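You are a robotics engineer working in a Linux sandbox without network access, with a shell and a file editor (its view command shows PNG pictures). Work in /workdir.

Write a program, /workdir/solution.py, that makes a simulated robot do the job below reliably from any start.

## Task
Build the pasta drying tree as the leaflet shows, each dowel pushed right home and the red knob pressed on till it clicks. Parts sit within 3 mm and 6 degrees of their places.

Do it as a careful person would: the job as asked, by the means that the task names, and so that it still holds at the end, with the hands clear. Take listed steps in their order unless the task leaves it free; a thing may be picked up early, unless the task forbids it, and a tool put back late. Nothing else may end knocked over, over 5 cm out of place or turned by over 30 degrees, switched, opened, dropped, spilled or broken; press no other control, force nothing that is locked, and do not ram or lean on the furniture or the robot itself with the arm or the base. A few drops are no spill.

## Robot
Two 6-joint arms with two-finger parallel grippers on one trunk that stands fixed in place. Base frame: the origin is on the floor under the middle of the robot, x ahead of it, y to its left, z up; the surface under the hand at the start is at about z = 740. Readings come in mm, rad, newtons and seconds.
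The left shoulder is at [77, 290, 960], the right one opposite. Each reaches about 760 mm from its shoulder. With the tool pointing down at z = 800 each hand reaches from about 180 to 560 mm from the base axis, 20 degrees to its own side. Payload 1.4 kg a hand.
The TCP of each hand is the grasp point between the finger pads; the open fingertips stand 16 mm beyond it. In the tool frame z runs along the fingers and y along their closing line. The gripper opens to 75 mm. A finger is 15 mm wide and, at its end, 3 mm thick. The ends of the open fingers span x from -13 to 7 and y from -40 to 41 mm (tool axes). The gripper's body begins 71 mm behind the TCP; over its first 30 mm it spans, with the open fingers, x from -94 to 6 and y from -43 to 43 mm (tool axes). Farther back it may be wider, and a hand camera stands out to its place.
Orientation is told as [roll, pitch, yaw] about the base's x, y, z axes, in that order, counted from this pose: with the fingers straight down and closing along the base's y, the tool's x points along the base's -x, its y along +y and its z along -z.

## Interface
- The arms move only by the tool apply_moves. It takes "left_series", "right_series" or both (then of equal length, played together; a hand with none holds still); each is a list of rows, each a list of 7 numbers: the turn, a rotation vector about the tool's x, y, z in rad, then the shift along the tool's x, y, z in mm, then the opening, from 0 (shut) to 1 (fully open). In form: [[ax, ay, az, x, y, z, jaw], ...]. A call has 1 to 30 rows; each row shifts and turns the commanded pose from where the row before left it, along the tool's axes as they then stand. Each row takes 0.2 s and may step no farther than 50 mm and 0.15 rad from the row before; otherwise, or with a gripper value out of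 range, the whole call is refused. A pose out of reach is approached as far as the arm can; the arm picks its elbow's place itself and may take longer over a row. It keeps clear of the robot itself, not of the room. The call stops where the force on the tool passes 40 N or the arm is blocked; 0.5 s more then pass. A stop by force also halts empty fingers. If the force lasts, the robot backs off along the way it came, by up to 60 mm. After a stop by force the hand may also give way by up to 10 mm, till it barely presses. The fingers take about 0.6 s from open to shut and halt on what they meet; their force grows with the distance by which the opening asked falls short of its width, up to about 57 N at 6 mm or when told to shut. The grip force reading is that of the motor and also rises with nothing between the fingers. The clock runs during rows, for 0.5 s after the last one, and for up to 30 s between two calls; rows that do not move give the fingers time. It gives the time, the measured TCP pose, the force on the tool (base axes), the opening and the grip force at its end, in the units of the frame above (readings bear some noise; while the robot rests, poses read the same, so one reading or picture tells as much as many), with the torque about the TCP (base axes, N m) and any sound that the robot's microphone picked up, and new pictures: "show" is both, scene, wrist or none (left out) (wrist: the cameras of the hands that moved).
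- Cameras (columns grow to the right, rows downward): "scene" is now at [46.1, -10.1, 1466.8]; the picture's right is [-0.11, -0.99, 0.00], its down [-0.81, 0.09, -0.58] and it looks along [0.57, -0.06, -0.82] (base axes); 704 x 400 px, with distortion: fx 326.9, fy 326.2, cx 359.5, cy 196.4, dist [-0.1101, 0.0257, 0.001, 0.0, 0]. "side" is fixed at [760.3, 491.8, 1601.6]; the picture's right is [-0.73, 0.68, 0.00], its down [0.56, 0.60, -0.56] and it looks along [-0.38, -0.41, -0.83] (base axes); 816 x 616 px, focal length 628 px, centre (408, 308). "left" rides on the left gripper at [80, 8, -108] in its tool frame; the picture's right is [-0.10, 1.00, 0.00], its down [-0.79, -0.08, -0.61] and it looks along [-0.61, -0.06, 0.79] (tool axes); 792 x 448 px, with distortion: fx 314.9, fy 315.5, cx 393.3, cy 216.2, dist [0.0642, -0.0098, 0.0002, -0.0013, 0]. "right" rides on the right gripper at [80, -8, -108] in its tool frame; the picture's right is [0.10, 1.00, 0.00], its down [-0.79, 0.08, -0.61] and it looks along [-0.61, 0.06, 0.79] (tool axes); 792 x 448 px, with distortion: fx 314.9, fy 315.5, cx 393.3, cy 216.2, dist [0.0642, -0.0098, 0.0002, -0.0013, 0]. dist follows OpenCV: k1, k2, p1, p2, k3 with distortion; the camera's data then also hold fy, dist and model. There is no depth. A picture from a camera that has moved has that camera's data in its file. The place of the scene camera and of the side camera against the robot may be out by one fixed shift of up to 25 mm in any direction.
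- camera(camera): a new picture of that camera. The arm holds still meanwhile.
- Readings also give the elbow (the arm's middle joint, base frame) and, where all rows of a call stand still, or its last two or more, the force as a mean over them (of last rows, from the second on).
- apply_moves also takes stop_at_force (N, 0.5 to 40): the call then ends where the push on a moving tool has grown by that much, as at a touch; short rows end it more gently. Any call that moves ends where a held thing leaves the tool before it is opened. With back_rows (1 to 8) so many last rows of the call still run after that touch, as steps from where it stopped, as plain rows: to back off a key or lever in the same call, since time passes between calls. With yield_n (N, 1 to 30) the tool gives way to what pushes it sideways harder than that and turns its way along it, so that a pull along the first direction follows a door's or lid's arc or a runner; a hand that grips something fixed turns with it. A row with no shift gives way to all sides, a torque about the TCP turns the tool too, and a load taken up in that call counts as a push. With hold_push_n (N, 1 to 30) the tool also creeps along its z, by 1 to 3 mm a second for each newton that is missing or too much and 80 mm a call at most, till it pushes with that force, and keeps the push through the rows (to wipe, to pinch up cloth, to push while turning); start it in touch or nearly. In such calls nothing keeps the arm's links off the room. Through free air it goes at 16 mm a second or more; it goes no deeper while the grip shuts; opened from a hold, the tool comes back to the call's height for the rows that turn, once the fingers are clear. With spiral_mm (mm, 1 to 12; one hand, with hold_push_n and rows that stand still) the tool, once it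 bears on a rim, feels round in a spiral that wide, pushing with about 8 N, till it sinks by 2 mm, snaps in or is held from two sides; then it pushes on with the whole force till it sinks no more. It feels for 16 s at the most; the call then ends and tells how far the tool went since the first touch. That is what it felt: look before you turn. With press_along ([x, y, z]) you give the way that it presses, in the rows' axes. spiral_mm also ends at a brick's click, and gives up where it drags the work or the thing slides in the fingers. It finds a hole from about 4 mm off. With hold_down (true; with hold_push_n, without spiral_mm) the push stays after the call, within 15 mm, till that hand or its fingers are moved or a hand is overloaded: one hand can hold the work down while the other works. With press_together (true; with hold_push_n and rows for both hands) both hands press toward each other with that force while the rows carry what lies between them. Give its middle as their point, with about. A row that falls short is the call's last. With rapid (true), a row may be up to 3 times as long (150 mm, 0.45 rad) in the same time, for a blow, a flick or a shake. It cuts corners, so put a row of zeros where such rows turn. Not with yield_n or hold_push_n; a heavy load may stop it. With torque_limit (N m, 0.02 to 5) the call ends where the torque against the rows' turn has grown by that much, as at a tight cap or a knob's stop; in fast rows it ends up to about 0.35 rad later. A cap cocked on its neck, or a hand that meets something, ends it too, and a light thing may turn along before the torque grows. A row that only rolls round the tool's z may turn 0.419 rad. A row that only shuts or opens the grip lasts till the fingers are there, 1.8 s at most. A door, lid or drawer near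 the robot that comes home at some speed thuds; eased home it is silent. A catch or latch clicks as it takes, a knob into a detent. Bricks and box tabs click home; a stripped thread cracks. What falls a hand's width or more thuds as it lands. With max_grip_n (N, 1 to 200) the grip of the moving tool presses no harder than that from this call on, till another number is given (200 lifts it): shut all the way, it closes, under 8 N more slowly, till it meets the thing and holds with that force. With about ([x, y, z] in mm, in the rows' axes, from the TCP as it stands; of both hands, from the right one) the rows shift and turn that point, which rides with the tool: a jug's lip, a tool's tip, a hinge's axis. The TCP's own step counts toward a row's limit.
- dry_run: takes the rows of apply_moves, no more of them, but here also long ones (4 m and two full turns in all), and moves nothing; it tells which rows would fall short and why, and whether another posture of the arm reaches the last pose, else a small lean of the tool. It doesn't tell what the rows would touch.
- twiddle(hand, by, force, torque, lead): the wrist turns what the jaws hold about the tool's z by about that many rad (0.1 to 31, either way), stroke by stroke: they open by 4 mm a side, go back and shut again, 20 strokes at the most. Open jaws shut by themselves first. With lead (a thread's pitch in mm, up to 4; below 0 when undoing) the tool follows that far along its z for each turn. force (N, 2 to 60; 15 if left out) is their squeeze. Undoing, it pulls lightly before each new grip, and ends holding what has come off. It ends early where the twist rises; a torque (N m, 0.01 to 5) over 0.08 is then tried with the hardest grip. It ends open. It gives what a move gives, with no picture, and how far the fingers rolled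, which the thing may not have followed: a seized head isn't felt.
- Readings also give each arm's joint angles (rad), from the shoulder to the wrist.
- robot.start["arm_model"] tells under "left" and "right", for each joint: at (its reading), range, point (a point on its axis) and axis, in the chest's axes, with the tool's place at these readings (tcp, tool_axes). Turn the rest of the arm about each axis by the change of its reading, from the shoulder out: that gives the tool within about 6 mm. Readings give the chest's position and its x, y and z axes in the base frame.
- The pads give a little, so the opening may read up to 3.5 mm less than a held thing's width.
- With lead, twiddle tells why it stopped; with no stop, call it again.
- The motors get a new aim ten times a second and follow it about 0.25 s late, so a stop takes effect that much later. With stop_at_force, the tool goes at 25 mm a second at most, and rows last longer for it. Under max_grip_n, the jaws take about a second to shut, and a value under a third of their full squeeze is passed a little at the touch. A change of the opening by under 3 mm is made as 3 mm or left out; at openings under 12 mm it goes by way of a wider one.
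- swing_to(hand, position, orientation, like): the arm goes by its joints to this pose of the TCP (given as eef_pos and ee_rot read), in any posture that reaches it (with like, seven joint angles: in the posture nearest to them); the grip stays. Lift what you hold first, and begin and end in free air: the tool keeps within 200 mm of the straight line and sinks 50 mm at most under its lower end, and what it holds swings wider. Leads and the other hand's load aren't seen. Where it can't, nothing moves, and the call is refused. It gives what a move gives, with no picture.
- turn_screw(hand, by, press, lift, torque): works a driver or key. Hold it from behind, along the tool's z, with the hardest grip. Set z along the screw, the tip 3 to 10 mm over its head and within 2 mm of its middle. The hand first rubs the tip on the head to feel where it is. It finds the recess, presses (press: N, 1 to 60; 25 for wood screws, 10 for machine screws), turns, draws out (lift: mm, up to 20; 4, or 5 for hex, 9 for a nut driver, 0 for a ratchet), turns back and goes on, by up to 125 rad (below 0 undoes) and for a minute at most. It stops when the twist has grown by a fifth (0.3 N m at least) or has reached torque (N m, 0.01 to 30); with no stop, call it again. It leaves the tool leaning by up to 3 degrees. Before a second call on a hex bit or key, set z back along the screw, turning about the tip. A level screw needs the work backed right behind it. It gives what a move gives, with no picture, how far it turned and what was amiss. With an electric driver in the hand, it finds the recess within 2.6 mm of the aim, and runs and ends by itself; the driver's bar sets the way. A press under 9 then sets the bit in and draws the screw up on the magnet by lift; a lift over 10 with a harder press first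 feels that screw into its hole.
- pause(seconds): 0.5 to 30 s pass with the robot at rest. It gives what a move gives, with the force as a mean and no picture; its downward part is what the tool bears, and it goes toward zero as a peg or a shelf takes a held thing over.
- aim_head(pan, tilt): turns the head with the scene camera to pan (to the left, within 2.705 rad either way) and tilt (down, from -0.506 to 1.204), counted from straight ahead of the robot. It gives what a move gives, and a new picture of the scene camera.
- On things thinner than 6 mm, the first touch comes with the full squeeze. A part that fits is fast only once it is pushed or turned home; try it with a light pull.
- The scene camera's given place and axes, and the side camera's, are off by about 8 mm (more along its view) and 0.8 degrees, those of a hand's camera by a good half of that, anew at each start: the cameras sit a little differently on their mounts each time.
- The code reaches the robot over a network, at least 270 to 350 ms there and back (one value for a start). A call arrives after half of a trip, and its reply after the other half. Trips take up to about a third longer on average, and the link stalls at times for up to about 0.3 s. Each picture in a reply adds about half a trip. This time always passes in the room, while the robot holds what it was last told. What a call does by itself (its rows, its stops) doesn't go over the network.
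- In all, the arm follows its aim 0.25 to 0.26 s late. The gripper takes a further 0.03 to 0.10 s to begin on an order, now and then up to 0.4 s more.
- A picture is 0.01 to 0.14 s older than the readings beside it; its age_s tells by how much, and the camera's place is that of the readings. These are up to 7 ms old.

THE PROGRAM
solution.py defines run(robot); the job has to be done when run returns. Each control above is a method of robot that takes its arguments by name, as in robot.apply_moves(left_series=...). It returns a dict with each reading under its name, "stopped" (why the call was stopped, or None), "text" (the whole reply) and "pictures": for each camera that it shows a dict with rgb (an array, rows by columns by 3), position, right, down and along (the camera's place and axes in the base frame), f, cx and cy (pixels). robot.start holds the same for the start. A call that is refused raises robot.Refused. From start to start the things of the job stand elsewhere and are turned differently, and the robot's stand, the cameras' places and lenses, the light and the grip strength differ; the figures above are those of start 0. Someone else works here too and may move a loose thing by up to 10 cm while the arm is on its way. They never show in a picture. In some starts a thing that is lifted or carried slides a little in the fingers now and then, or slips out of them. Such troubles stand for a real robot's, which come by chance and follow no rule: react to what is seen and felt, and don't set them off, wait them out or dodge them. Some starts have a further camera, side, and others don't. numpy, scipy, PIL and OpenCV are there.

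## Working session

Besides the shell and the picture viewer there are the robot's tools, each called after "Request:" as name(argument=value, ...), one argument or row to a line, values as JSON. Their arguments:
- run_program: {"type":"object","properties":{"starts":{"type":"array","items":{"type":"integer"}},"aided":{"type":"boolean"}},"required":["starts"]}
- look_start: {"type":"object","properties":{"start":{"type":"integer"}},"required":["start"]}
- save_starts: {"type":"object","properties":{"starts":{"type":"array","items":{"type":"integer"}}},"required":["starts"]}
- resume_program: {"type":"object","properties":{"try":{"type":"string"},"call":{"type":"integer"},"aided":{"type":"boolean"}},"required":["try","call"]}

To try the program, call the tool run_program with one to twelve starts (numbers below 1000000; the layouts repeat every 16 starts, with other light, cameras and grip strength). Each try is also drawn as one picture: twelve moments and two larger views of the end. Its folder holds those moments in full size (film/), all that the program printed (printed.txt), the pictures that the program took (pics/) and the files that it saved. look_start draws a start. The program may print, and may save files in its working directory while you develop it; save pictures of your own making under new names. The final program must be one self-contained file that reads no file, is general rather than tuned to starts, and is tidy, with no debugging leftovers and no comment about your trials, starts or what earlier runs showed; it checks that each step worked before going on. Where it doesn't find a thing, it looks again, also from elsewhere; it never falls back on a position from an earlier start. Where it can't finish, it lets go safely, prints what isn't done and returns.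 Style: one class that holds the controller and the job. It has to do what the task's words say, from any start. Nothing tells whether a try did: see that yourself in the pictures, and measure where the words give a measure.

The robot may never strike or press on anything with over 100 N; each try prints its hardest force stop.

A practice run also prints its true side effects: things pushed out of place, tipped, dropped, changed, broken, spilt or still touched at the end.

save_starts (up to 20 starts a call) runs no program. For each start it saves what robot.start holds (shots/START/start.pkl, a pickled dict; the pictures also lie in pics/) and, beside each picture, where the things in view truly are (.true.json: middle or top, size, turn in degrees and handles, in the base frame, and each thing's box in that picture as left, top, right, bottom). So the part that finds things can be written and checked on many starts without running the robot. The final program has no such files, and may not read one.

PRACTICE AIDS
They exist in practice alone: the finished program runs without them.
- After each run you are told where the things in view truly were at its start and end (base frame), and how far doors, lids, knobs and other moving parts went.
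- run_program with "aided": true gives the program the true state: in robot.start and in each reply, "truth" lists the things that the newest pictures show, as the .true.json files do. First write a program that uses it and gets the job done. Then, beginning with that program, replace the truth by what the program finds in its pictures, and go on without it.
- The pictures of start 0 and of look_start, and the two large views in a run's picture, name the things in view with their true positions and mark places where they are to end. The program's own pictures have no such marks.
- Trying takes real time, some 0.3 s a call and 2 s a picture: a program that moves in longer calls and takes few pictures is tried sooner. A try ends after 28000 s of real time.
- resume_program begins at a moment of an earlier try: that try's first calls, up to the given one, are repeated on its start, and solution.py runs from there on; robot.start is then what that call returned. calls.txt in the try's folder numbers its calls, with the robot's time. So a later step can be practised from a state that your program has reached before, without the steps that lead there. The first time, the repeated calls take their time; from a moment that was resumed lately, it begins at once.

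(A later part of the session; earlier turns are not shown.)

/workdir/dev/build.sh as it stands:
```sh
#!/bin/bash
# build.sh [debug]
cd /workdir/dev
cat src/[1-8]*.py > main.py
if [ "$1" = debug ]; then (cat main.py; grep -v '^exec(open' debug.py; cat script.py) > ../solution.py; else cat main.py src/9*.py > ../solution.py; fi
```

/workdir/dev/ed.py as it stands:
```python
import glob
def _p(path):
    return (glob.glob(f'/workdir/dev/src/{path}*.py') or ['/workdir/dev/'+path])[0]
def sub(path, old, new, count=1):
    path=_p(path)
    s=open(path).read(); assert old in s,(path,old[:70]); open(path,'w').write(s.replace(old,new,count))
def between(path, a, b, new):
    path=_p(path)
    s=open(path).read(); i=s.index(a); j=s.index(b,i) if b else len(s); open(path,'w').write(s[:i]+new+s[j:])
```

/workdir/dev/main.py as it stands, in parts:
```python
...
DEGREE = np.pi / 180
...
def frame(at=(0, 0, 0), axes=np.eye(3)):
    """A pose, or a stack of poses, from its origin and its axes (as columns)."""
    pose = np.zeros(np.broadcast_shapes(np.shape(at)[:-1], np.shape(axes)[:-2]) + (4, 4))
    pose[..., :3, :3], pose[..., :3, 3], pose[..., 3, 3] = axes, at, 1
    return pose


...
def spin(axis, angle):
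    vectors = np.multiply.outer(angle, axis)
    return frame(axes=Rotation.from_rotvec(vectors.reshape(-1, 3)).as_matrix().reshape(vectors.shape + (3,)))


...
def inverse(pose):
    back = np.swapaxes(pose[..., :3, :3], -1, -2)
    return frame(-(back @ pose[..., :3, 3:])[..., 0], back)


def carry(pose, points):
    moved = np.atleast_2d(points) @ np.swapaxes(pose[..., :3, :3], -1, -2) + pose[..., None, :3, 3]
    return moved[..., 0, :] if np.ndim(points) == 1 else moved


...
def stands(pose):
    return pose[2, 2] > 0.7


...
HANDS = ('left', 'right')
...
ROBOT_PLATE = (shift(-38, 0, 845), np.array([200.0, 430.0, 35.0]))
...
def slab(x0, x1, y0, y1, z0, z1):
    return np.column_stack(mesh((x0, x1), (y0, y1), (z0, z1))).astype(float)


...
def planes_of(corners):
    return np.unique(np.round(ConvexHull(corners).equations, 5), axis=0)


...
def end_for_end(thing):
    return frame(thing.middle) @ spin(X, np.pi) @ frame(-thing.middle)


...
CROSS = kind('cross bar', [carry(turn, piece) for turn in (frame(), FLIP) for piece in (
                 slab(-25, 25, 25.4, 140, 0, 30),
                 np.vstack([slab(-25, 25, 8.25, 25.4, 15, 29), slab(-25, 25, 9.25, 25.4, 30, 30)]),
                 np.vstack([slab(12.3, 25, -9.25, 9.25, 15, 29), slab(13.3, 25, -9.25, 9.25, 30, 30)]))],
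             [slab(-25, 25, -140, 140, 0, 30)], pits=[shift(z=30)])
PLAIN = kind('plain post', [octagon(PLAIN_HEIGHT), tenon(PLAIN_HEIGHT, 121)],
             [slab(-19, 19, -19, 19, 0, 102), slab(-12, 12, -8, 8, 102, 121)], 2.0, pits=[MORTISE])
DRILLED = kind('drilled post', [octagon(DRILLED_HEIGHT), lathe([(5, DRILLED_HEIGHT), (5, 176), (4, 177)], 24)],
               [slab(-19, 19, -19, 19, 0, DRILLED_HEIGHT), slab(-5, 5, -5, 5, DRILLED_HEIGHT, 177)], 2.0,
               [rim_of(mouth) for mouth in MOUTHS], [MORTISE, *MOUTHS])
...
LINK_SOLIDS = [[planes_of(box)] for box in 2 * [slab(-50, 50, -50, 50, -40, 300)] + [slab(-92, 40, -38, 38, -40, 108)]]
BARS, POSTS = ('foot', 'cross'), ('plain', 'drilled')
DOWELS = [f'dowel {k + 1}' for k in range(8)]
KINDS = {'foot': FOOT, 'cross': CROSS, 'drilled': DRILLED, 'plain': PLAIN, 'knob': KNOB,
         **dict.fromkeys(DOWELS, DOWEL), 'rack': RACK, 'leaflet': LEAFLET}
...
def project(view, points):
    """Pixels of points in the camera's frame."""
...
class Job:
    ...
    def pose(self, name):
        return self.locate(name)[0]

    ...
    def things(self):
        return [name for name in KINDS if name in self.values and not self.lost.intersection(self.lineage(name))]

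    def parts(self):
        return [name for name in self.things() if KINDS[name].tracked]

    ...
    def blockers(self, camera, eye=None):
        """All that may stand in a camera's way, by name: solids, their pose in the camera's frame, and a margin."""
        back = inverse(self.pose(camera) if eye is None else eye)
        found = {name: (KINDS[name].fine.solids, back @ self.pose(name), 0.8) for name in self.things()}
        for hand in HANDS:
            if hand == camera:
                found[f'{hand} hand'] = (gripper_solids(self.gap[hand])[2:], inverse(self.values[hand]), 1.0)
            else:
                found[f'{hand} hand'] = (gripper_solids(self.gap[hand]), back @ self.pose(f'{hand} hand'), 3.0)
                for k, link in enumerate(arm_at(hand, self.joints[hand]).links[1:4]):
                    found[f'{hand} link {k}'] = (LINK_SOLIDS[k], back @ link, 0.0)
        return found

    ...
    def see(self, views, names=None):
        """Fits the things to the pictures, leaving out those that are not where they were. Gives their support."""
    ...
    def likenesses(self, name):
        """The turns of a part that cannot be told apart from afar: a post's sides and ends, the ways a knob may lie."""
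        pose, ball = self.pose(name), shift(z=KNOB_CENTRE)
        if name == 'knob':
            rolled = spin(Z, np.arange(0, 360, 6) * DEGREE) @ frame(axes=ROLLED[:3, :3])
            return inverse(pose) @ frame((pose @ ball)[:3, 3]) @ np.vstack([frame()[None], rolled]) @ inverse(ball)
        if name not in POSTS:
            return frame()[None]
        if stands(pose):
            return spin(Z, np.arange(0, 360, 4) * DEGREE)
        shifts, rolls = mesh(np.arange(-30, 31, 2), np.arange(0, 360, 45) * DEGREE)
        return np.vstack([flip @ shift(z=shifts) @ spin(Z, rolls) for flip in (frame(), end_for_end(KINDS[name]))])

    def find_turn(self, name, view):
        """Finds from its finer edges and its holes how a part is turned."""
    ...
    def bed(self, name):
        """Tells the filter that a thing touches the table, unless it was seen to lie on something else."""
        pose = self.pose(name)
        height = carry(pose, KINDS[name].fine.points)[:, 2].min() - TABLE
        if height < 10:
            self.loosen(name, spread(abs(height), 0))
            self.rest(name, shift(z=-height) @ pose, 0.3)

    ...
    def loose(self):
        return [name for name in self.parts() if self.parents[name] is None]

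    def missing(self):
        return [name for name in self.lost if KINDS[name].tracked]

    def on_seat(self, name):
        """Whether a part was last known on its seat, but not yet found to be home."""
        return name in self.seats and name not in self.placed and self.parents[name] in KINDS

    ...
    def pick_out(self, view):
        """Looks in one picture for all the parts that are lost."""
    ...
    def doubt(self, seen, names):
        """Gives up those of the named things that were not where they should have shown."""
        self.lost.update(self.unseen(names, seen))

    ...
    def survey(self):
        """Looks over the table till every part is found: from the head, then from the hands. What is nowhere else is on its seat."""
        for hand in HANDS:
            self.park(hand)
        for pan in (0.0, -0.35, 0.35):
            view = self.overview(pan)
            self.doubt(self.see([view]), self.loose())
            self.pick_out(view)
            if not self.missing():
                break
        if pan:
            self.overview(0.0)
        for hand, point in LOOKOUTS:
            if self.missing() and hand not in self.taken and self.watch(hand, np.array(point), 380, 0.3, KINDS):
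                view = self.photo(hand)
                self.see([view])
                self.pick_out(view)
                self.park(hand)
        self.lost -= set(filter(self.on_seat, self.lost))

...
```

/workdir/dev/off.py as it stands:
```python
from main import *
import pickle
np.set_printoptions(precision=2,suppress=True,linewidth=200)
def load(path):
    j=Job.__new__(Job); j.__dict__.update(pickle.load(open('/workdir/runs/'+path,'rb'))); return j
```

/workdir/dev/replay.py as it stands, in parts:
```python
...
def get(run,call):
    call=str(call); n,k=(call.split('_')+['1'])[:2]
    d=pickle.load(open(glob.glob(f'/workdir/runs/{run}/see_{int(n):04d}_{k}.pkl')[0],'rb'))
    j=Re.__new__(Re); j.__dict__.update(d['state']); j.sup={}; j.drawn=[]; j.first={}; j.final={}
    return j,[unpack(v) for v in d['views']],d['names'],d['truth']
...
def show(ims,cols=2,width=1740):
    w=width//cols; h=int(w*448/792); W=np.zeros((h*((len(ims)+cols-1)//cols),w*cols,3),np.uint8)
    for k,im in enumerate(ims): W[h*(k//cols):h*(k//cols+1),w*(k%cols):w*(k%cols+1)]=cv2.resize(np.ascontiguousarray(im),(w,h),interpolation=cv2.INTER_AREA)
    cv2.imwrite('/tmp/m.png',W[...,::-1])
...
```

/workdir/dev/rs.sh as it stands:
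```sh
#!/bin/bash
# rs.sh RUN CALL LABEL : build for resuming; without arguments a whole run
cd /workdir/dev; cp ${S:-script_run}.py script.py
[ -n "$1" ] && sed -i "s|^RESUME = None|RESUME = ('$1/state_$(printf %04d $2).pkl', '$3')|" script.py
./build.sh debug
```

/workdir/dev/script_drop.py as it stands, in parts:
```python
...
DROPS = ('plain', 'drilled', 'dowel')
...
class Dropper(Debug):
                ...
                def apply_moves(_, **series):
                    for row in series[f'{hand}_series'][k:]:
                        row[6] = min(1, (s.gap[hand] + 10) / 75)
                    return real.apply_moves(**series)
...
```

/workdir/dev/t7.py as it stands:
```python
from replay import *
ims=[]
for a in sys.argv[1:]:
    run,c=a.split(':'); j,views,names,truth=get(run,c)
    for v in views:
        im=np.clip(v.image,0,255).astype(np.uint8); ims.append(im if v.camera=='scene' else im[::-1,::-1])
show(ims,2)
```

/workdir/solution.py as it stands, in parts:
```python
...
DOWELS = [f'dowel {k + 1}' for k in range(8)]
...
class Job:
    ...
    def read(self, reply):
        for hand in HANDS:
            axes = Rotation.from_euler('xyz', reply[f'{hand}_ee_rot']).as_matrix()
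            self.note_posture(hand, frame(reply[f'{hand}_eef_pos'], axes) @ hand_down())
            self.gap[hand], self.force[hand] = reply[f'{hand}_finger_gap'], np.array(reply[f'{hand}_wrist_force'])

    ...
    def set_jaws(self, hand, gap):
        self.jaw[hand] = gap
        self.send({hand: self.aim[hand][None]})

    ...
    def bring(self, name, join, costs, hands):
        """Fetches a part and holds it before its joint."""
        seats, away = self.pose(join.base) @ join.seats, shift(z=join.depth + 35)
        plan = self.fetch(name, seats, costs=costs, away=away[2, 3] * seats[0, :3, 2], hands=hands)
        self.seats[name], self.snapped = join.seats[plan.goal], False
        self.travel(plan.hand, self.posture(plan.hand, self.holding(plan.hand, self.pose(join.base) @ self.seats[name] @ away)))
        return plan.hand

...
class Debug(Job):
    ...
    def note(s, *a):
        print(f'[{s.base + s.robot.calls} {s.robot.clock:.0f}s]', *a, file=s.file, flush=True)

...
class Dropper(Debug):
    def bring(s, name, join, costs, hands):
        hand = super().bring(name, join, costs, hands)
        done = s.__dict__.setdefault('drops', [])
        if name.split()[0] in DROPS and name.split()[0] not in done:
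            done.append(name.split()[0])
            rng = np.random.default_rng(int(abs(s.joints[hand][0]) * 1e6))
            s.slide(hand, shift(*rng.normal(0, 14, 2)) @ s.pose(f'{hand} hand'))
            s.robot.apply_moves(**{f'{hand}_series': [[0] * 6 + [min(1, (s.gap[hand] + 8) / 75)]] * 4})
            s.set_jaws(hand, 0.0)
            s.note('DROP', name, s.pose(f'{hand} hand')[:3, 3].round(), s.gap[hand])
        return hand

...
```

View /tmp/m.png

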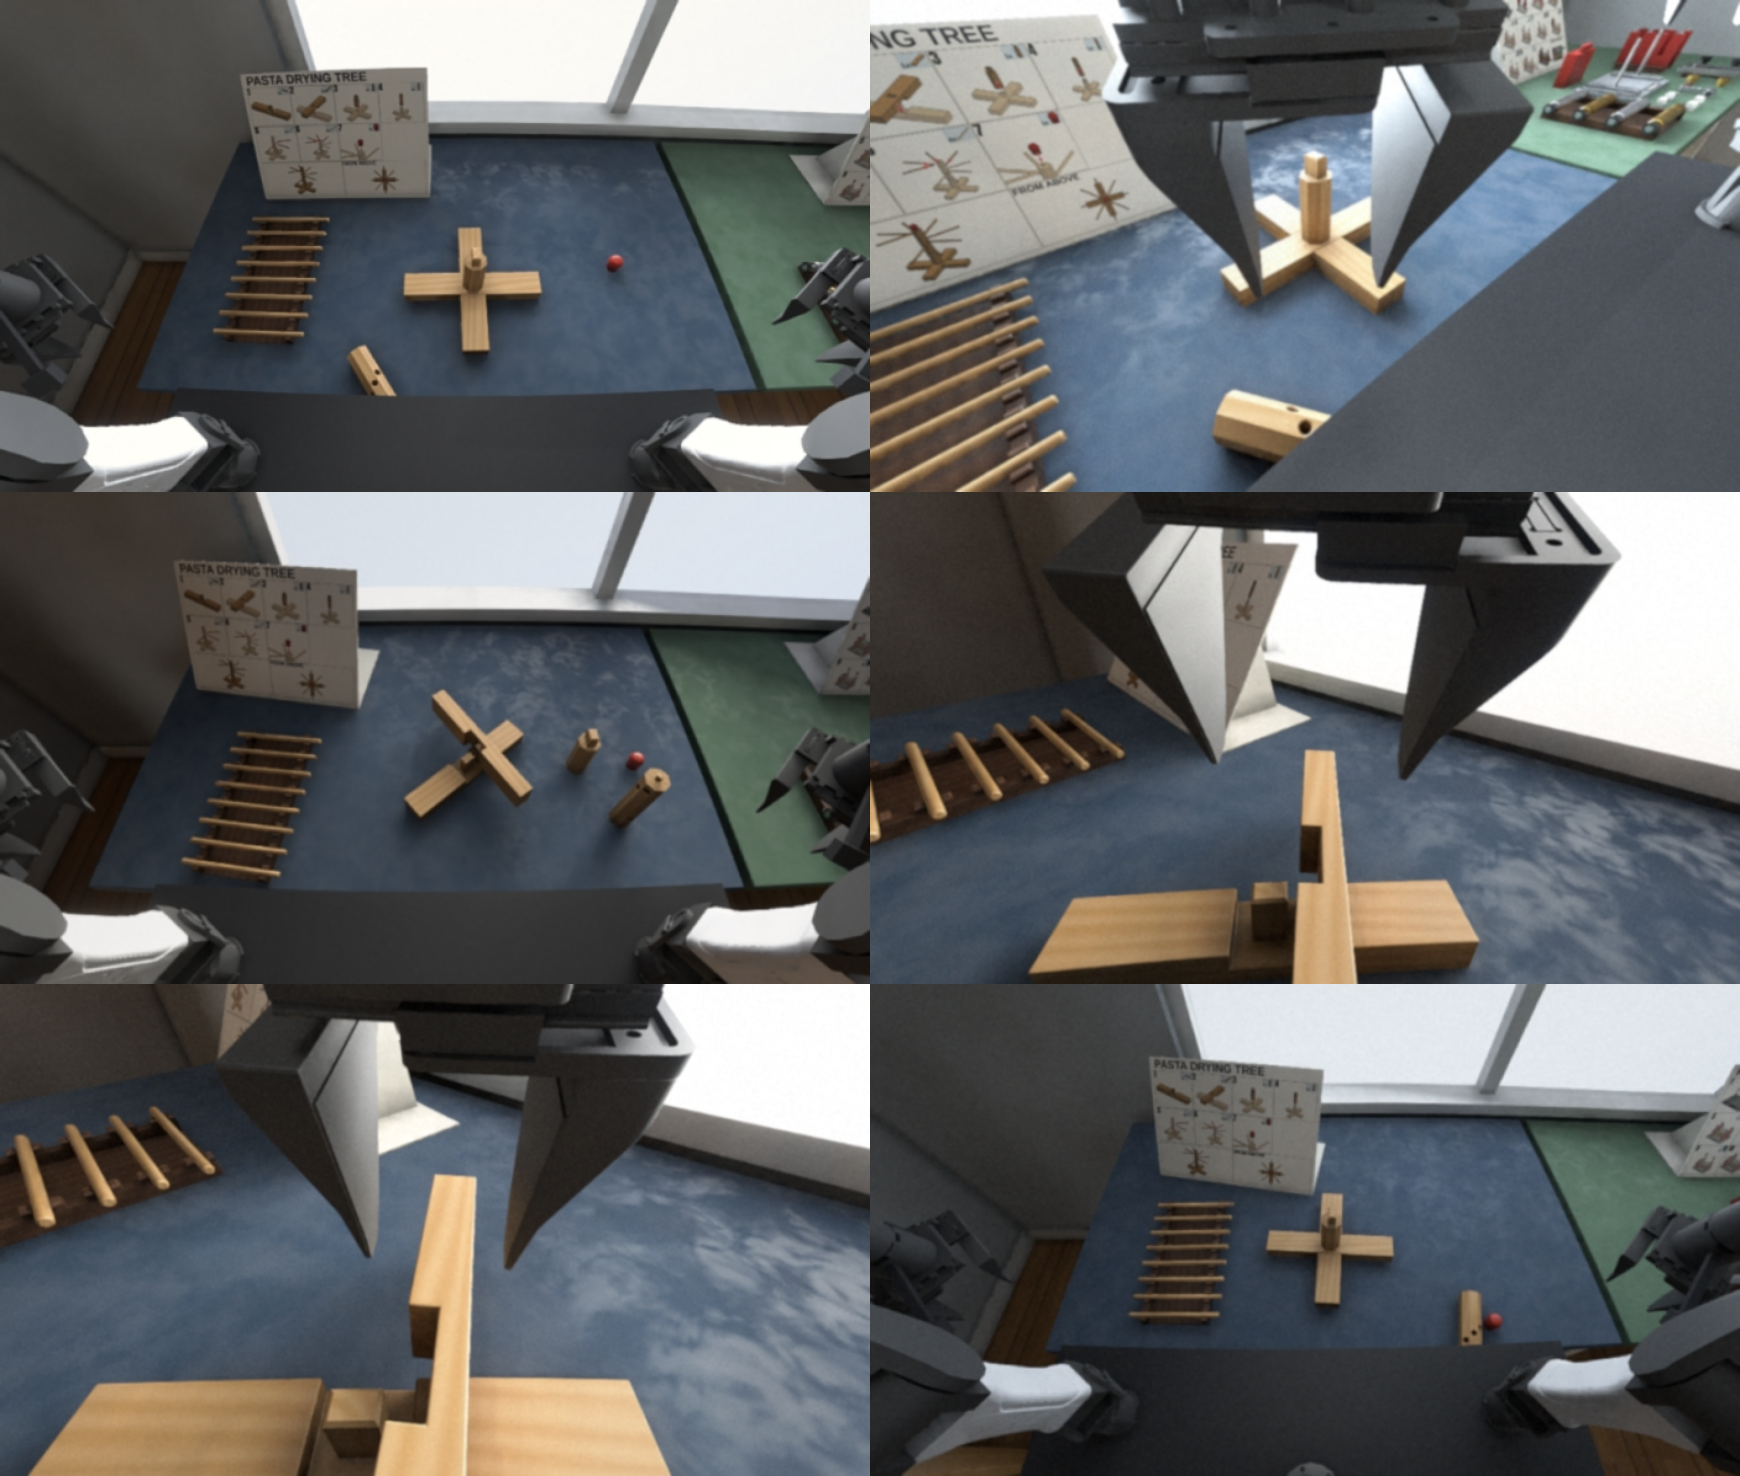

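```bash
cd /workdir/dev; python - <<'E'
from ed import *
sub('30','''BARS, POSTS = ''','''PLATE_SOLIDS = [planes_of(slab(-1, 1, -1, 1, -1, 1) * ROBOT_PLATE[1])]
BARS, POSTS = ''')
sub('50','''for name in self.things()}
        for hand in HANDS:
            if hand == camera:''','''for name in self.things()}
        found['plate'] = (PLATE_SOLIDS, back @ ROBOT_PLATE[0], 0.0)
        for hand in HANDS:
            if hand == camera:''')
sub('50','''        if name not in POSTS:
            return frame()[None]
        if stands(pose):
            return spin(Z, np.arange(0, 360, 4) * DEGREE)
''','''        if stands(pose):
            return spin(Z, np.arange(0, 360 if name in POSTS else 1, 4) * DEGREE)
        if name not in POSTS:
            return np.array([frame(), end_for_end(KINDS[name])])
''')
E
cat src/[1-8]*.py > main.py
cat > t8.py <<'E'
from replay import *
# overlay of the plate's front edge
ims=[]
for a in sys.argv[1:]:
    run,c=a.split(':'); j,views,names,truth=get(run,c); v=views[0]
    im=np.clip(v.image,0,255).astype(np.uint8).copy()
    pts=np.c_[np.full(200,162.),np.linspace(-430,430,200),np.full(200,880.)]
    q=carry(inverse(j.pose(v.camera)),pts); 
    for p in project(v,q[q[:,2]>30]): cv2.circle(im,tuple(int(x) for x in p.round()),1,(0,255,0),-1)
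    ims.append(im if v.camera=='scene' else im[::-1,::-1])
show(ims,2)
E
python t8.py 043_start1:276 043_start1:278 043_start5:293 043_start5:294
cat > t9.py <<'E'
from replay import *
j,views,names,truth=get('043_start4','138'); v=views[0]
print(j.pose('cross')[:3,2]); print(j.see([v])['cross']); j.find_turn('cross',v); j.bed('cross'); print(j.see([v],['cross']), j.pose('cross')[:3,2], carry(j.pose('cross'),CROSS.middle))
for run,c in (('043_start1',276),('043_start1',283),('043_start5',293),('043_start5',294),('043_start5',295)):
    j,views,names,truth=get(run,c); v=views[0]
    j.doubt(j.see([v]),j.loose()); j.pick_out(v)
    print(run,c,'drilled' in j.lost, carry(j.pose('drilled'),DRILLED.middle).round(), j.pose('drilled')[:3,2].round(2), j.sup.get('drilled'))
E
python t9.py
```

```text
[-0.53  0.85 -0.01]
0.48575781305074306
{'cross': np.float64(0.9999999999999991)} [ 0.52 -0.85  0.  ] [443.35 -97.2  794.22]
043_start1 276 False [195. 119. 762.] [-0.81 -0.58  0.03] 0.9999999999999997
043_start1 283 False [195. 119. 762.] [-0.82 -0.58  0.03] 0.9365086819848547
043_start5 293 False [ 206. -325.  756.] [ 0.97 -0.25 -0.06] 0.8803568370454076
043_start5 294 False [ 207. -327.  753.] [ 0.97 -0.25 -0.05] 0.8877225249204043
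043_start5 295 False [ 205. -322.  762.] [ 0.97 -0.25 -0.05] 0.972625503044723
```

View /tmp/m.png

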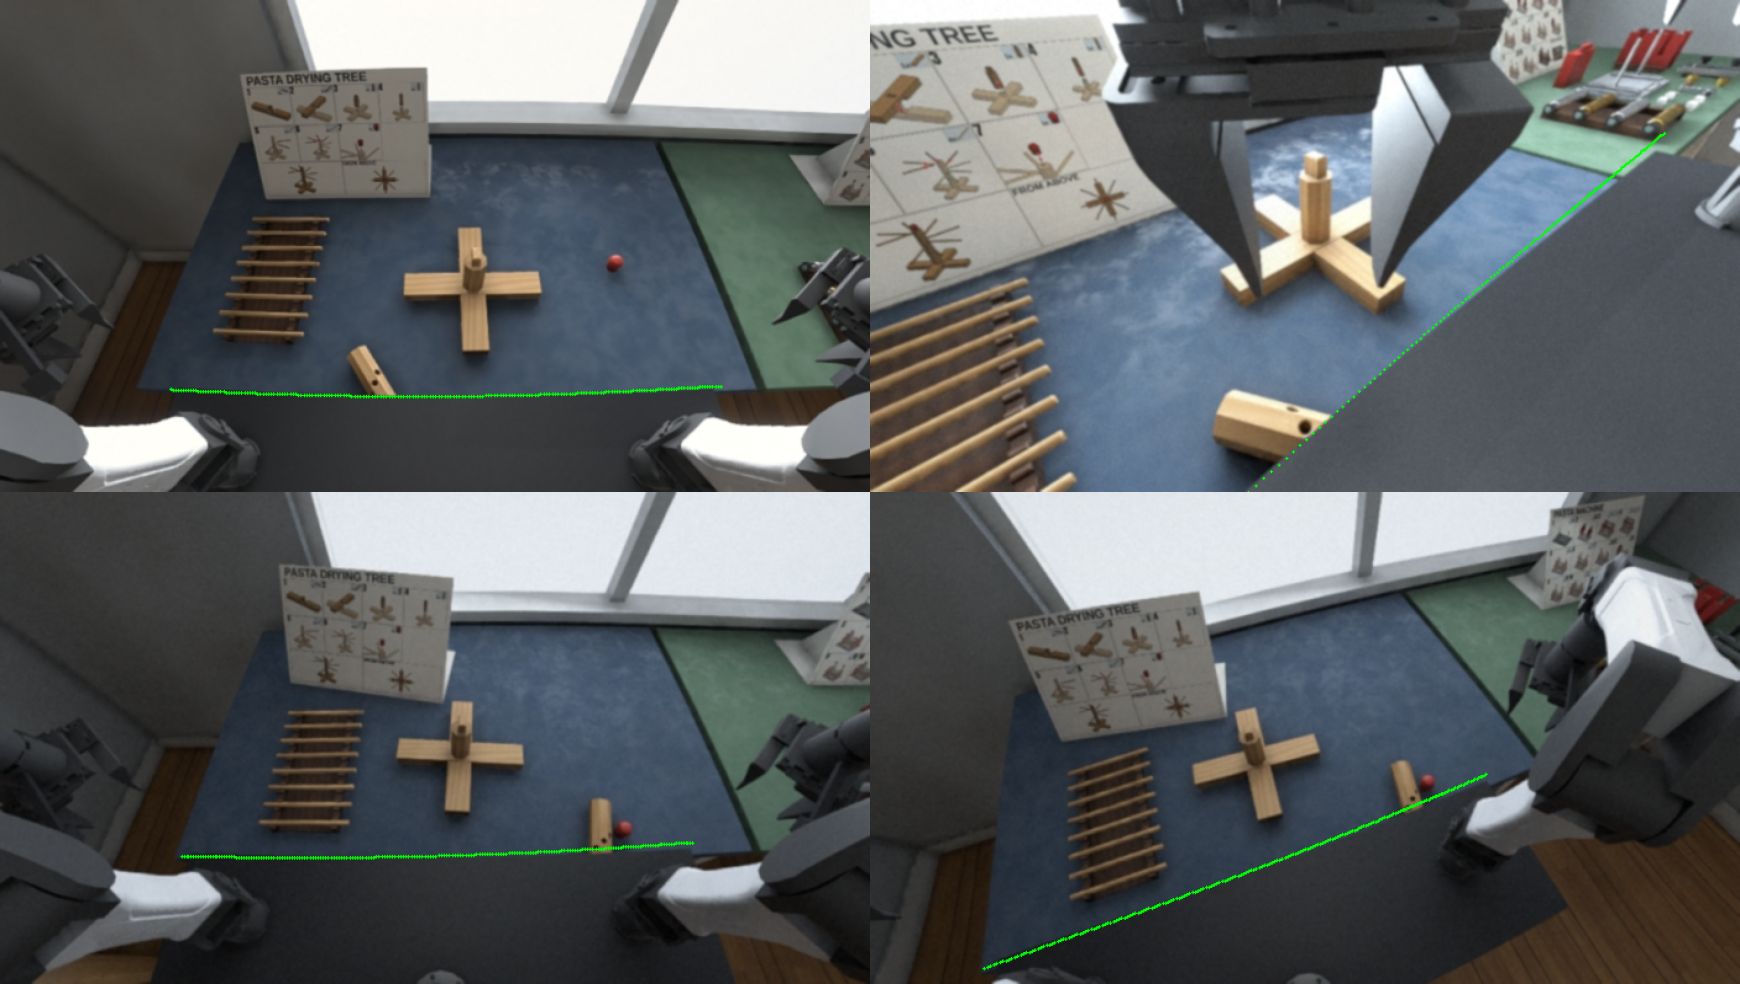

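```bash
cd /workdir/dev; awk -F'[][ ]' '$2>=226 && $2<=237' ../runs/043_start1/notes.txt | cut -c1-200; echo; grep -E "FAIL|DROP|LYING|INSPECTED|TOW|DONE|GRIP|TEXT|gap" ../runs/043_start3/notes.txt | sed -n '/DROP plain/,$p' | cut -c1-260
```

```text
[226 462s] see r drilled=96 knob=99  1.0s
[226 462s] see r drilled=98  0.5s
[226 462s] GRIP drilled right p24 [  1.   1. 138.] cost 0.5
[229 472s] see r drilled=100  0.7s
[231 475s] see r drilled=99  0.2s
[233 478s] miss right hand [-0.4 -1.   0.1] [-0.  -0.1  0. ]
[234 480s] gap 40.0
[236 482s] see r   0.1s
[236 482s] refit drilled 1.00 merit 68 95 95 95 95 95 95 95 4.7s
[236 482s] SLID drilled [ -2.8   0.4 -36.5] [0.2 0.9 0.1] 1.00
[236 482s] FAIL the drilled post RuntimeError('the right arm finds no free way') travel:1270 < bring:1796 < bring:2175 < mount:1804 < add_part:1939
[236 482s] CHECKPOINT failed

[154 319s] DROP plain [445. -36. 903.] 15.0
[155 325s] FAIL the plain post RuntimeError('the plain post has slipped out') check_load:1543 < mount:1808 < add_part:1939
[163 346s] LYING [('plain post', [450.0, -29.0, 830.0], 0)] [] []
[167 357s] GRIP plain right p16 [-1.  0. 68.] cost 0.3
[176 372s] FAIL the plain post RuntimeError('the fingers missed the plain post') take_hold:1532 < take_hold:2131 < regrip:1787 < mount:1804 < add_part:1939
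[182 387s] LYING [('plain post', [522.0, 10.0, 790.0], 90)] [] []
[186 397s] GRIP plain right p16 [-1.  0. 84.] cost 0.3
[193 410s] FAIL the plain post RuntimeError('the fingers missed the plain post') take_hold:1532 < take_hold:2131 < regrip:1787 < mount:1804 < add_part:1939
[199 424s] LYING [('plain post', [522.0, 10.0, 790.0], 90)] [] []
[203 435s] GRIP plain right p8 [-1.  0. 68.] cost 0.3
[213 452s] FAIL the plain post RuntimeError('the fingers missed the plain post') take_hold:1532 < take_hold:2131 < regrip:1787 < mount:1804 < add_part:1939
[219 467s] LYING [('plain post', [522.0, 10.0, 790.0], 90)] [] []
[223 477s] GRIP plain left p32 [ 0.  3. 67.] cost 0.3
[228 494s] FAIL the plain post RuntimeError('the plain post is not where it was') confirm:1464 < take_hold:1522 < take_hold:2131 < regrip:1787 < mount:1804 < add_part:1939
[230 503s] LYING [('plain post', [522.0, 10.0, 790.0], 90)] [('plain', array([509.,  -6., 794.]), array([0.88, 0.47, 0.01]))] []
[232 511s] INSPECTED plain [511.  -4. 792.] [ 0.89  0.45 -0.  ] [([522.0, 10.0, 790.0], -136.0, 90)]
[235 519s] GRIP plain left p108 [-5.  0. 21.] cost 6.8
[247 550s] gap 39.5
[261 577s] GRIP plain left p48 [-4.  0. 66.] cost 2.7
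[269 598s] gap 39.5
[295 644s] DONE the plain post True 353s real 96s cpu 230MB
[300 660s] GRIP drilled right p24 [  2.  -0. 138.] cost 0.2
[309 674s] gap 39.8
[316 687s] DROP drilled [ 425.  -66. 1067.] 39.0
[335 724s] TEXT ['right hand out of reach, approached as far as the arm can: row 2 (row 2: joint 4 at its end (1 is at the shoulder); short by 6.0 mm and 0.017 rad)']
[335 724s] FAIL the drilled post RuntimeError('the robot cut a move short') send:1249 < line_up:1713 < enter:1750 < mount:1810 < add_part:1939
[350 754s] LYING [] [] []
[357 769s] GRIP drilled right p24 [  2.  -0. 138.] cost 0.2
[366 784s] gap 39.8
[395 844s] DONE the drilled post True 305s real 142s cpu 230MB
[398 859s] DONE clearing the hands True 9s real 143s cpu 230MB
```

```bash
cd /workdir/dev; grep -E "FAIL|DROP|LYING|INSPECTED|TOW|DONE|GRIP|TEXT|gap" ../runs/043_start2/notes.txt | sed -n '/DROP plain/,$p' | cut -c1-260;  echo; grep -E "FAIL|DROP|LYING|INSPECTED|TOW|DONE|GRIP|TEXT|gap" ../runs/043_start5/notes.txt | sed -n '/DROP cross/,/DONE the cross/p' | cut -c1-220; echo; grep -E "FAIL|DROP|LYING|INSPECTED|TOW|DONE|GRIP|TEXT|gap" ../runs/043_start4/notes.txt | sed -n '1,/DONE the foot/p' | cut -c1-220
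```

```text
[155 300s] DROP plain [382. -61. 896.] 0.0
[156 306s] FAIL the plain post RuntimeError('the plain post has slipped out') check_load:1543 < mount:1808 < add_part:1939
[164 327s] LYING [('plain post', [275.0, -90.0, 760.0], 90)] [('plain', array([285., -94., 760.]), array([-0.98,  0.22, -0.  ]))] []
[167 338s] INSPECTED plain [285. -95. 760.] [-0.98  0.22  0.  ] [([275.0, -90.0, 760.0], 77.0, 90)]
[170 345s] TOW plain
[185 409s] LYING [('plain post', [275.0, -27.0, 760.0], 90)] [('plain', array([291., -32., 745.]), array([-0.92,  0.36, -0.12]))] []
[188 416s] INSPECTED plain [283. -32. 760.] [-0.93  0.36 -0.01] [([275.0, -27.0, 760.0], -21.0, 90)]
[188 416s] TOW plain
[204 483s] LYING [('plain post', [295.0, 89.0, 760.0], 90)] [('plain', array([305.,  84., 759.]), array([-0.73,  0.69, -0.04]))] []
[206 489s] INSPECTED plain [302.  82. 761.] [-0.72  0.69 -0.  ] [([295.0, 89.0, 760.0], -44.0, 90)]
[206 489s] GRIP plain right p88 [ 5. -0. 79.] cost 4.9
[217 521s] gap 39.5
[218 522s] TEXT ['stopped in row 5 (right hand): the held thing left the tool; the commanded pose is now the measured one']
[218 522s] FAIL the plain post RuntimeError('stopped in row 5 (right hand): the held thing left the tool; the commanded pose is now the measured one') send:1249 < slide:1279 < nudge:1284 < pick_up:1563 < put_aside:1638 < fetch:1687 < bring:1794
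[224 538s] LYING [('plain post', [294.0, 87.0, 760.0], 90)] [('plain', array([305.,  81., 756.]), array([-0.72,  0.7 , -0.07]))] []
[226 546s] INSPECTED plain [301.  80. 761.] [-0.72  0.69 -0.  ] [([294.0, 87.0, 760.0], -45.0, 90)]
[229 554s] GRIP plain right p72 [ 5.  0. 81.] cost 10.9
[233 571s] FAIL the plain post RuntimeError('the plain post is not where it was') confirm:1464 < take_hold:1522 < take_hold:2131 < pick_up:1561 < put_aside:1638 < fetch:1687 < bring:1794
[237 584s] LYING [('plain post', [220.0, 83.0, 760.0], 90)] [('plain', array([226.,  77., 760.]), array([-0.83,  0.55, -0.  ]))] []
[239 592s] INSPECTED plain [227.  77. 760.] [-0.83  0.55 -0.  ] [([220.0, 83.0, 760.0], -35.0, 90)]
[242 601s] GRIP plain right p108 [ 5.  0. 45.] cost 4.9
[250 624s] gap 39.5
[263 645s] GRIP plain right p72 [ 5.  0. 81.] cost 8.0
[271 660s] gap 39.5
[285 683s] GRIP plain right p32 [ 0.  3. 67.] cost 0.3
[296 704s] gap 39.5
[326 750s] DONE the plain post True 592s real 150s cpu 431MB
[330 757s] GRIP drilled right p40 [  2.   2. 137.] cost 1.1
[338 776s] gap 39.8
[345 791s] DROP drilled [ 431.   23. 1065.] 0.0
[346 797s] FAIL the drilled post RuntimeError('the drilled post has slipped out') check_load:1543 < mount:1808 < add_part:1939
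[354 818s] LYING [('drilled post', [428.0, 25.0, 953.0], 0)] [] []
[357 825s] GRIP drilled left p24 [  2.  -0. 138.] cost 0.4
[367 844s] gap 39.8
[376 859s] DONE the drilled post True 129s real 162s cpu 431MB
[379 875s] DONE clearing the hands True 10s real 163s cpu 431MB

[102 178s] DROP cross [405.   8. 844.] 0.0
[103 185s] FAIL the cross bar RuntimeError('the cross bar has slipped out') check_load:1543 < mount:1808 < add_part:1939
[113 216s] LYING [('cross bar', [392.0, -59.0, 789.0], 39)] [('cross', array([393., -63., 787.]), array([-0.67,  0.  ,  0.74]))] []
[115 222s] INSPECTED cross [397. -59. 783.] [-0.68 -0.05  0.73] [([392.0, -59.0, 789.0], -7.0, 39)]
[118 225s] GRIP cross right p0 [  0. -46.  23.] cost 1.5
[122 233s] FAIL the cross bar RuntimeError('the cross bar is not where it was') confirm:1464 < take_hold:1524 < take_hold:2131 < pick_up:1561 < fetch:1685 < bring:1794 < bring:2175
[126 246s] LYING [('cross bar', [392.0, -59.0, 789.0], 39)] [('cross', array([399., -66., 774.]), array([-0.61,  0.05,  0.79]))] []
[133 271s] FAIL the cross bar RuntimeError('the cross bar is not where it was') inspect:1424 < inspect:2187 < recover:1983 < <lambda>:2121
[135 280s] LYING [('cross bar', [392.0, -59.0, 789.0], 39)] [('cross', array([393., -65., 788.]), array([-0.98,  0.09,  0.17]))] []
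[140 302s] INSPECTED cross [398. -74. 779.] [-0.98  0.05  0.17] [([392.0, -59.0, 789.0], -7.0, 39)]
[149 332s] GRIP cross right p90 [-18. -38.  15.] cost 2.9
[153 353s] FAIL the cross bar RuntimeError('the cross bar is not where it was') confirm:1464 < take_hold:1522 < take_hold:2131 < pick_up:1561 < put_aside:1638 < fetch:1687 < bring:1794
[156 364s] LYING [('cross bar', [392.0, -59.0, 789.0], 39)] [('cross', array([397., -67., 782.]), array([-0.27, -0.05,  0.96]))] []
[158 373s] INSPECTED cross [391. -67. 790.] [-0.46 -0.06  0.88] [([392.0, -59.0, 789.0], -7.0, 39)]
[161 377s] GRIP cross right p0 [  0. -46.  23.] cost 1.3
[170 393s] FAIL the cross bar RuntimeError('the fingers missed the cross bar') take_hold:1532 < take_hold:2131 < pick_up:1561 < fetch:1685 < bring:1794 < bring:2175 < mount:1804
[176 407s] LYING [('cross bar', [394.0, -58.0, 789.0], 38)] [('cross', array([392., -66., 790.]), array([-0.47, -0.05,  0.88]))] []
[178 413s] INSPECTED cross [393. -66. 790.] [-0.47 -0.05  0.88] [([394.0, -58.0, 789.0], -8.0, 38)]
[181 417s] GRIP cross right p10 [  0. -45.  23.] cost 1.4
[188 431s] gap 52.6
[226 487s] DONE the cross bar True 365s real 86s cpu 228MB

[10 16s] LYING [] [] []
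[10 16s] DONE finding the parts True 42s real 9s cpu 233MB
[14 34s] GRIP plain right p16 [-1.  0. 68.] cost 0.3
[22 50s] gap 39.3
[37 73s] GRIP knob right p5 [-0.  0. 26.] cost 0.3
[45 89s] gap 29.2
[56 108s] GRIP foot right p38 [ 0.  3. 50.] cost 1.4
[59 116s] FAIL the foot bar RuntimeError('the foot bar is not where it was') confirm:1464 < take_hold:1522 < take_hold:2131 < pick_up:1561 < fetch:1685 < lay_foot:1924
[61 125s] LYING [] [] []
[63 132s] GRIP foot right p22 [ 0.  2. 51.] cost 0.9
[70 144s] gap 23.7
[83 163s] DONE the foot bar True 131s real 27s cpu 233MB
```

```bash
cd /workdir/dev; awk -F'[][ ]' '$2>=154 && $2<=215' ../runs/043_start3/notes.txt | grep -v CHECK | sed -E 's/ d[1-8]=[0-9]+//g' | cut -c1-150
```

```text
[154 319s] DROP plain [445. -36. 903.] 15.0
[155 325s] FAIL the plain post RuntimeError('the plain post has slipped out') check_load:1543 < mount:1808 < add_part:1939
[156 327s] miss plain [36.5 14.2 68.7] [-0.3 -0.2  0.4]
[160 331s] see lr cross=100 drilled=95 foot=80 knob=100 plain=44  3.5s
[163 346s] see s cross=96 drilled=82 foot=44 knob=79 plain=28 MISSED plain 4.9s
[163 346s] LYING [('plain post', [450.0, -29.0, 830.0], 0)] [] []
[164 346s] see s cross=96 drilled=82 foot=54 knob=87 plain=30 MISSED plain 2.7s
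[167 357s] see r cross=100 foot=100 plain=57  2.7s
[167 357s] GRIP plain right p16 [-1.  0. 68.] cost 0.3
[170 362s] see r cross=100 plain=61  0.9s
[172 366s] see r cross=100 plain=62  0.8s
[175 371s] miss right hand [-0.1  0.1  0.4] [ 0.   0.1 -0. ]
[176 372s] FAIL the plain post RuntimeError('the fingers missed the plain post') take_hold:1532 < take_hold:2131 < regrip:1787 < mount:1804 < add_part
[182 387s] see s cross=100 drilled=81 foot=50 knob=80 plain=13 MISSED plain 3.1s
[182 387s] LYING [('plain post', [522.0, 10.0, 790.0], 90)] [] []
[183 387s] see s cross=98 drilled=81 foot=47 knob=72 plain=14 MISSED plain 4.6s
[186 397s] see r cross=100 foot=100 plain=52  1.4s
[186 397s] GRIP plain right p16 [-1.  0. 84.] cost 0.3
[189 403s] see r cross=100 foot=100 plain=50  2.2s
[191 406s] see r cross=100 plain=44  1.6s
[192 408s] miss right hand [-0.8 -0.4 -0.3] [0.1 0.1 0. ]
[193 410s] FAIL the plain post RuntimeError('the fingers missed the plain post') take_hold:1532 < take_hold:2131 < regrip:1787 < mount:1804 < add_part
[199 424s] see s cross=98 drilled=81 foot=52 knob=84 plain=13 MISSED plain 3.3s
[199 424s] LYING [('plain post', [522.0, 10.0, 790.0], 90)] [] []
[200 424s] see s cross=98 drilled=81 foot=57 knob=78 plain=18 MISSED plain 6.9s
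[203 435s] see r cross=100 foot=100 plain=56  1.6s
[203 435s] GRIP plain right p8 [-1.  0. 68.] cost 0.3
[206 441s] see r cross=100 foot=100 plain=45  1.2s
[208 444s] see r cross=100 foot=100 plain=45  2.3s
[212 451s] miss right hand [ 0.1 -0.5  1.3] [0.  0.1 0.2]
[213 452s] FAIL the plain post RuntimeError('the fingers missed the plain post') take_hold:1532 < take_hold:2131 < regrip:1787 < mount:1804 < add_part
```

```bash
cd /workdir/dev; python - <<'E'
from ed import *
sub('55','''    def missing(self):''','''    def strays(self):
        """The parts that may have gone elsewhere: the loose ones, and those that fell over their seats."""
        return [name for name in self.parts() if self.parents[name] is None or name in self.dropped and self.on_seat(name)]

    def missing(self):''')
sub('70','''            self.doubt(self.see([view]), self.loose())
            self.pick_out(view)''','''            self.doubt(self.see([view]), self.strays())
            self.pick_out(view)''')
E
cat src/[1-8]*.py > main.py
cat > t9.py <<'E'
from replay import *
for run,c in (('043_start3',163),('043_start3',182),('043_start3',199)):
    j,views,names,truth=get(run,c); v=views[0]
    j.doubt(j.see([v]),j.strays()); j.pick_out(v)
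    print(run,c,'plain' in j.lost, carry(j.pose('plain'),PLAIN.middle).round(), j.pose('plain')[:3,2].round(2), j.sup.get('plain'),[(t['centre'],t['tilt']) for t in truth if t['name']=='plain post'])
# head support of parts that truly fell onto their seats
import re
for f in sorted(glob.glob('/workdir/runs/04[0-3]_*/see_*_1.pkl')):
    pass
E
python t9.py; python t7.py 043_start3:163 043_start3:167; for d in ../runs/04[0-3]_*; do grep -B1 "LYING \[('.*\] \[\] \[\]" $d/notes.txt | sed -E 's/ d[1-8]=[0-9]+//g' | cut -c1-120 | paste - - | sed "s|^|${d##*/} |" ; done | grep -E "830.0|953.0|755.0|1049" | head -30
```

```text
043_start3 163 False [444. -36. 825.] [ 0.01 -0.01  1.  ] 0.95698368257376 [([450.0, -29.0, 830.0], 0)]
043_start3 182 False [509.  -6. 793.] [0.89 0.47 0.01] 0.997888746106215 [([522.0, 10.0, 790.0], 90)]
043_start3 199 False [509.  -6. 793.] [0.89 0.47 0.01] 0.8918923123285798 [([522.0, 10.0, 790.0], 90)]
042_start4 [270 542s] LYING [('cross bar', [356.0, -110.0, 755.0], 0)] [] []	
043_start2 [354 818s] see s cross=86 drilled=62 foot=96 knob=82 plain=82  0.5s	[354 818s] LYING [('drilled post', [428.0, 25.0, 953.0], 0)] [] []
043_start3 [163 346s] see s cross=96 drilled=82 foot=44 knob=79 plain=28 MISSED plain 4.9s	[163 346s] LYING [('plain post', [450.0, -29.0, 830.0], 0)] [] []
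```

View /tmp/m.png

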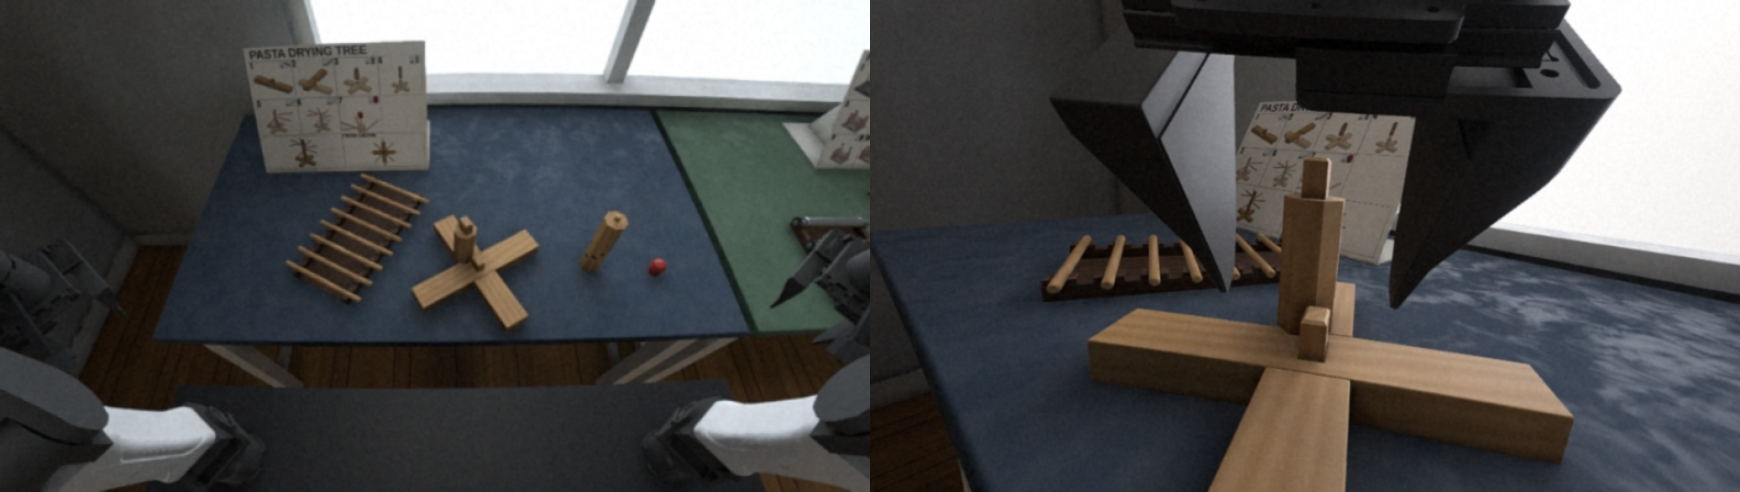

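```bash
cd /workdir/dev; cat script_drop.py; grep -hE "FAIL|DROP|DONE .* False" ../runs/040_*/notes.txt | grep -E "dowel" | cut -c1-130 | head -40
```

```text
MAXFAIL = 12
RESUME = None
DROPS = ('plain', 'drilled', 'dowel')
LAST = 'dowel 2'


class Dropper(Debug):
    def travel(s, hand, goal):
        name = s.taken[hand].name.split()[0] if hand in s.taken else None
        done = s.__dict__.setdefault('drops', [])
        if name in DROPS and name not in done:
            done.append(name)
            share = np.random.default_rng(int(abs(s.joints[hand][0]) * 1e6)).uniform(0.1, 0.8)
            corners = [s.joints[hand], *s.route(hand, goal)]
            way = s.paced(hand, s.aims(hand, np.linspace(corners[0], corners[1], 30)[1:]), 38)[:26]
            k, real = int(share * len(way)), s.robot.robot
            class Open:
                def apply_moves(_, **series):
                    for row in series[f'{hand}_series'][k:]:
                        row[6] = min(1, (s.gap[hand] + 10) / 75)
                    return real.apply_moves(**series)
            s.robot.robot = Open()
            try:
                s.send({hand: way[:k + 3]})
            finally:
                s.robot.robot = real
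            s.set_jaws(hand, 0.0)
            s.note('DROP', name, s.pose(f'{hand} hand')[:3, 3].round(), s.gap[hand])
            raise RuntimeError('test drop')
        super().travel(hand, goal)

    def survey(s):
        super().survey()
        s.note('LYING', [(t['name'], t['centre'], t['yaw'], t['tilt']) for t in s.robot.truth or []
                         if t['name'] != 'dowel' and t['tilt'] > 5 or t['name'] == 'dowel' and abs(t['centre'][2] - 761) > 1.5],
               [(n, carry(s.pose(n), KINDS[n].middle).round(), s.pose(n)[:3, 2].round(2)) for n in s.loose() if n in s.unchecked and (
                   n in POSTS and s.pose(n)[2, 2] < 0.5 or n in DOWELS and s.pose(n)[2, 3] < 757)], s.missing())


def run(robot):
    j = Dropper(robot, RESUME and RESUME[0])
    steps = j.steps(); labels = [l for l, _ in steps]
    steps = steps[:labels.index(LAST) + 1]
    if RESUME:
        label = RESUME[1].lstrip('!'); j.fails = 0
        steps = steps[labels.index(label):]
        if RESUME[1][0] == '!':
            steps = [('recover', lambda: Job.recover(j))] + steps
    j.steps = lambda: steps
    try:
        j.run()
    except SystemExit:
        pass
[316 632s] DROP dowel [323. 222. 850.] 0.0
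[316 632s] FAIL dowel 1 RuntimeError('test drop') travel:2110 < bring:1711 < mount:1719 < add_dowel:1800
[292 556s] DROP dowel [349. 220. 896.] 0.0
[292 556s] FAIL dowel 1 RuntimeError('test drop') travel:2110 < bring:1711 < mount:1719 < add_dowel:1800
[307 597s] FAIL dowel 1 RuntimeError('no hand reaches the dowel') tow:1582 < tow:2008 < put_aside:1555 < clear_site:1824 < add_dow
[314 629s] FAIL dowel 1 RuntimeError('no hand reaches the dowel') tow:1582 < tow:2008 < put_aside:1555 < clear_site:1824 < add_dow
[321 660s] FAIL dowel 1 RuntimeError('no hand reaches the dowel') tow:1582 < tow:2008 < put_aside:1555 < clear_site:1824 < add_dow
[328 692s] FAIL dowel 1 RuntimeError('no hand reaches the dowel') tow:1582 < tow:2008 < put_aside:1555 < clear_site:1824 < add_dow
[335 723s] FAIL dowel 1 RuntimeError('no hand reaches the dowel') tow:1582 < tow:2008 < put_aside:1555 < clear_site:1824 < add_dow
[335 723s] DONE dowel 1 False 227s real 124s cpu 274MB
[331 699s] DROP dowel [371. 279. 846.] 0.0
[331 699s] FAIL dowel 1 RuntimeError('test drop') travel:2110 < bring:1711 < mount:1719 < add_dowel:1800
[372 714s] DROP dowel [388. 362. 833.] 0.0
[372 714s] FAIL dowel 1 RuntimeError('test drop') travel:2110 < bring:1711 < mount:1719 < add_dowel:1800
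[357 701s] DROP dowel [313. 356. 823.] 0.0
[357 701s] FAIL dowel 1 RuntimeError('test drop') travel:2110 < bring:1711 < mount:1719 < add_dowel:1800
[333 698s] DROP dowel [326. 331. 843.] 0.0
[333 698s] FAIL dowel 1 RuntimeError('test drop') travel:2110 < bring:1711 < mount:1719 < add_dowel:1800
[441 896s] FAIL dowel 2 RuntimeError('the dowel is not where it was') confirm:1392 < take_hold:1450 < take_hold:2045 < pick_up:148
[252 464s] DROP dowel [371. 102. 916.] 0.0
[252 464s] FAIL dowel 1 RuntimeError('test drop') travel:2110 < bring:1711 < mount:1719 < add_dowel:1800
[393 753s] FAIL clearing the hands RuntimeError('the dowel is not where it was') inspect:1352 < recover:1897 < <lambda>:2035
[393 753s] FAIL clearing the hands RuntimeError('the dowel is not where it was') inspect:1352 < recover:1897 < <lambda>:2035 < g:2
[295 567s] DROP dowel [383. 110. 866.] 0.0
[295 567s] FAIL dowel 1 RuntimeError('test drop') travel:2110 < bring:1711 < mount:1719 < add_dowel:1800
```

```bash
cd /workdir/dev; python - <<'E'
s=open('script_drop.py').read()
s=s.replace("DROPS = ('plain', 'drilled', 'dowel')\nLAST = 'dowel 2'","DROPS = ('dowel',)\nLAST = 'dowel 4'").replace("uniform(0.1, 0.8)","uniform(0.3, 0.9)")
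s=s.replace("if name in DROPS and name not in done:","if name in DROPS and name not in done and len(s.placed) == 4:")
s=s.replace('''    def survey(s):''','''    def bring(s, name, join, costs, hands):
        hand = super().bring(name, join, costs, hands)
        done = s.__dict__.setdefault('drops', [])
        if name in DOWELS and len(s.placed) == 5 and 'hole' not in done:
            done.append('hole')
            s.robot.apply_moves(**{f'{hand}_series': [[0] * 6 + [min(1, (s.gap[hand] + 8) / 75)]] * 4})
            s.set_jaws(hand, 0.0)
            s.note('DROP at hole', name, s.pose(f'{hand} hand')[:3, 3].round(), s.gap[hand])
        return hand

    def survey(s):''')
open('script_drop4.py','w').write(s)
E
S=script_drop4 ./rs.sh; python -c "import ast;ast.parse(open('/workdir/solution.py').read())"; rm -rf ../runs/041_*/pics ../runs/040_*/pics
```

```text
(no output)
```

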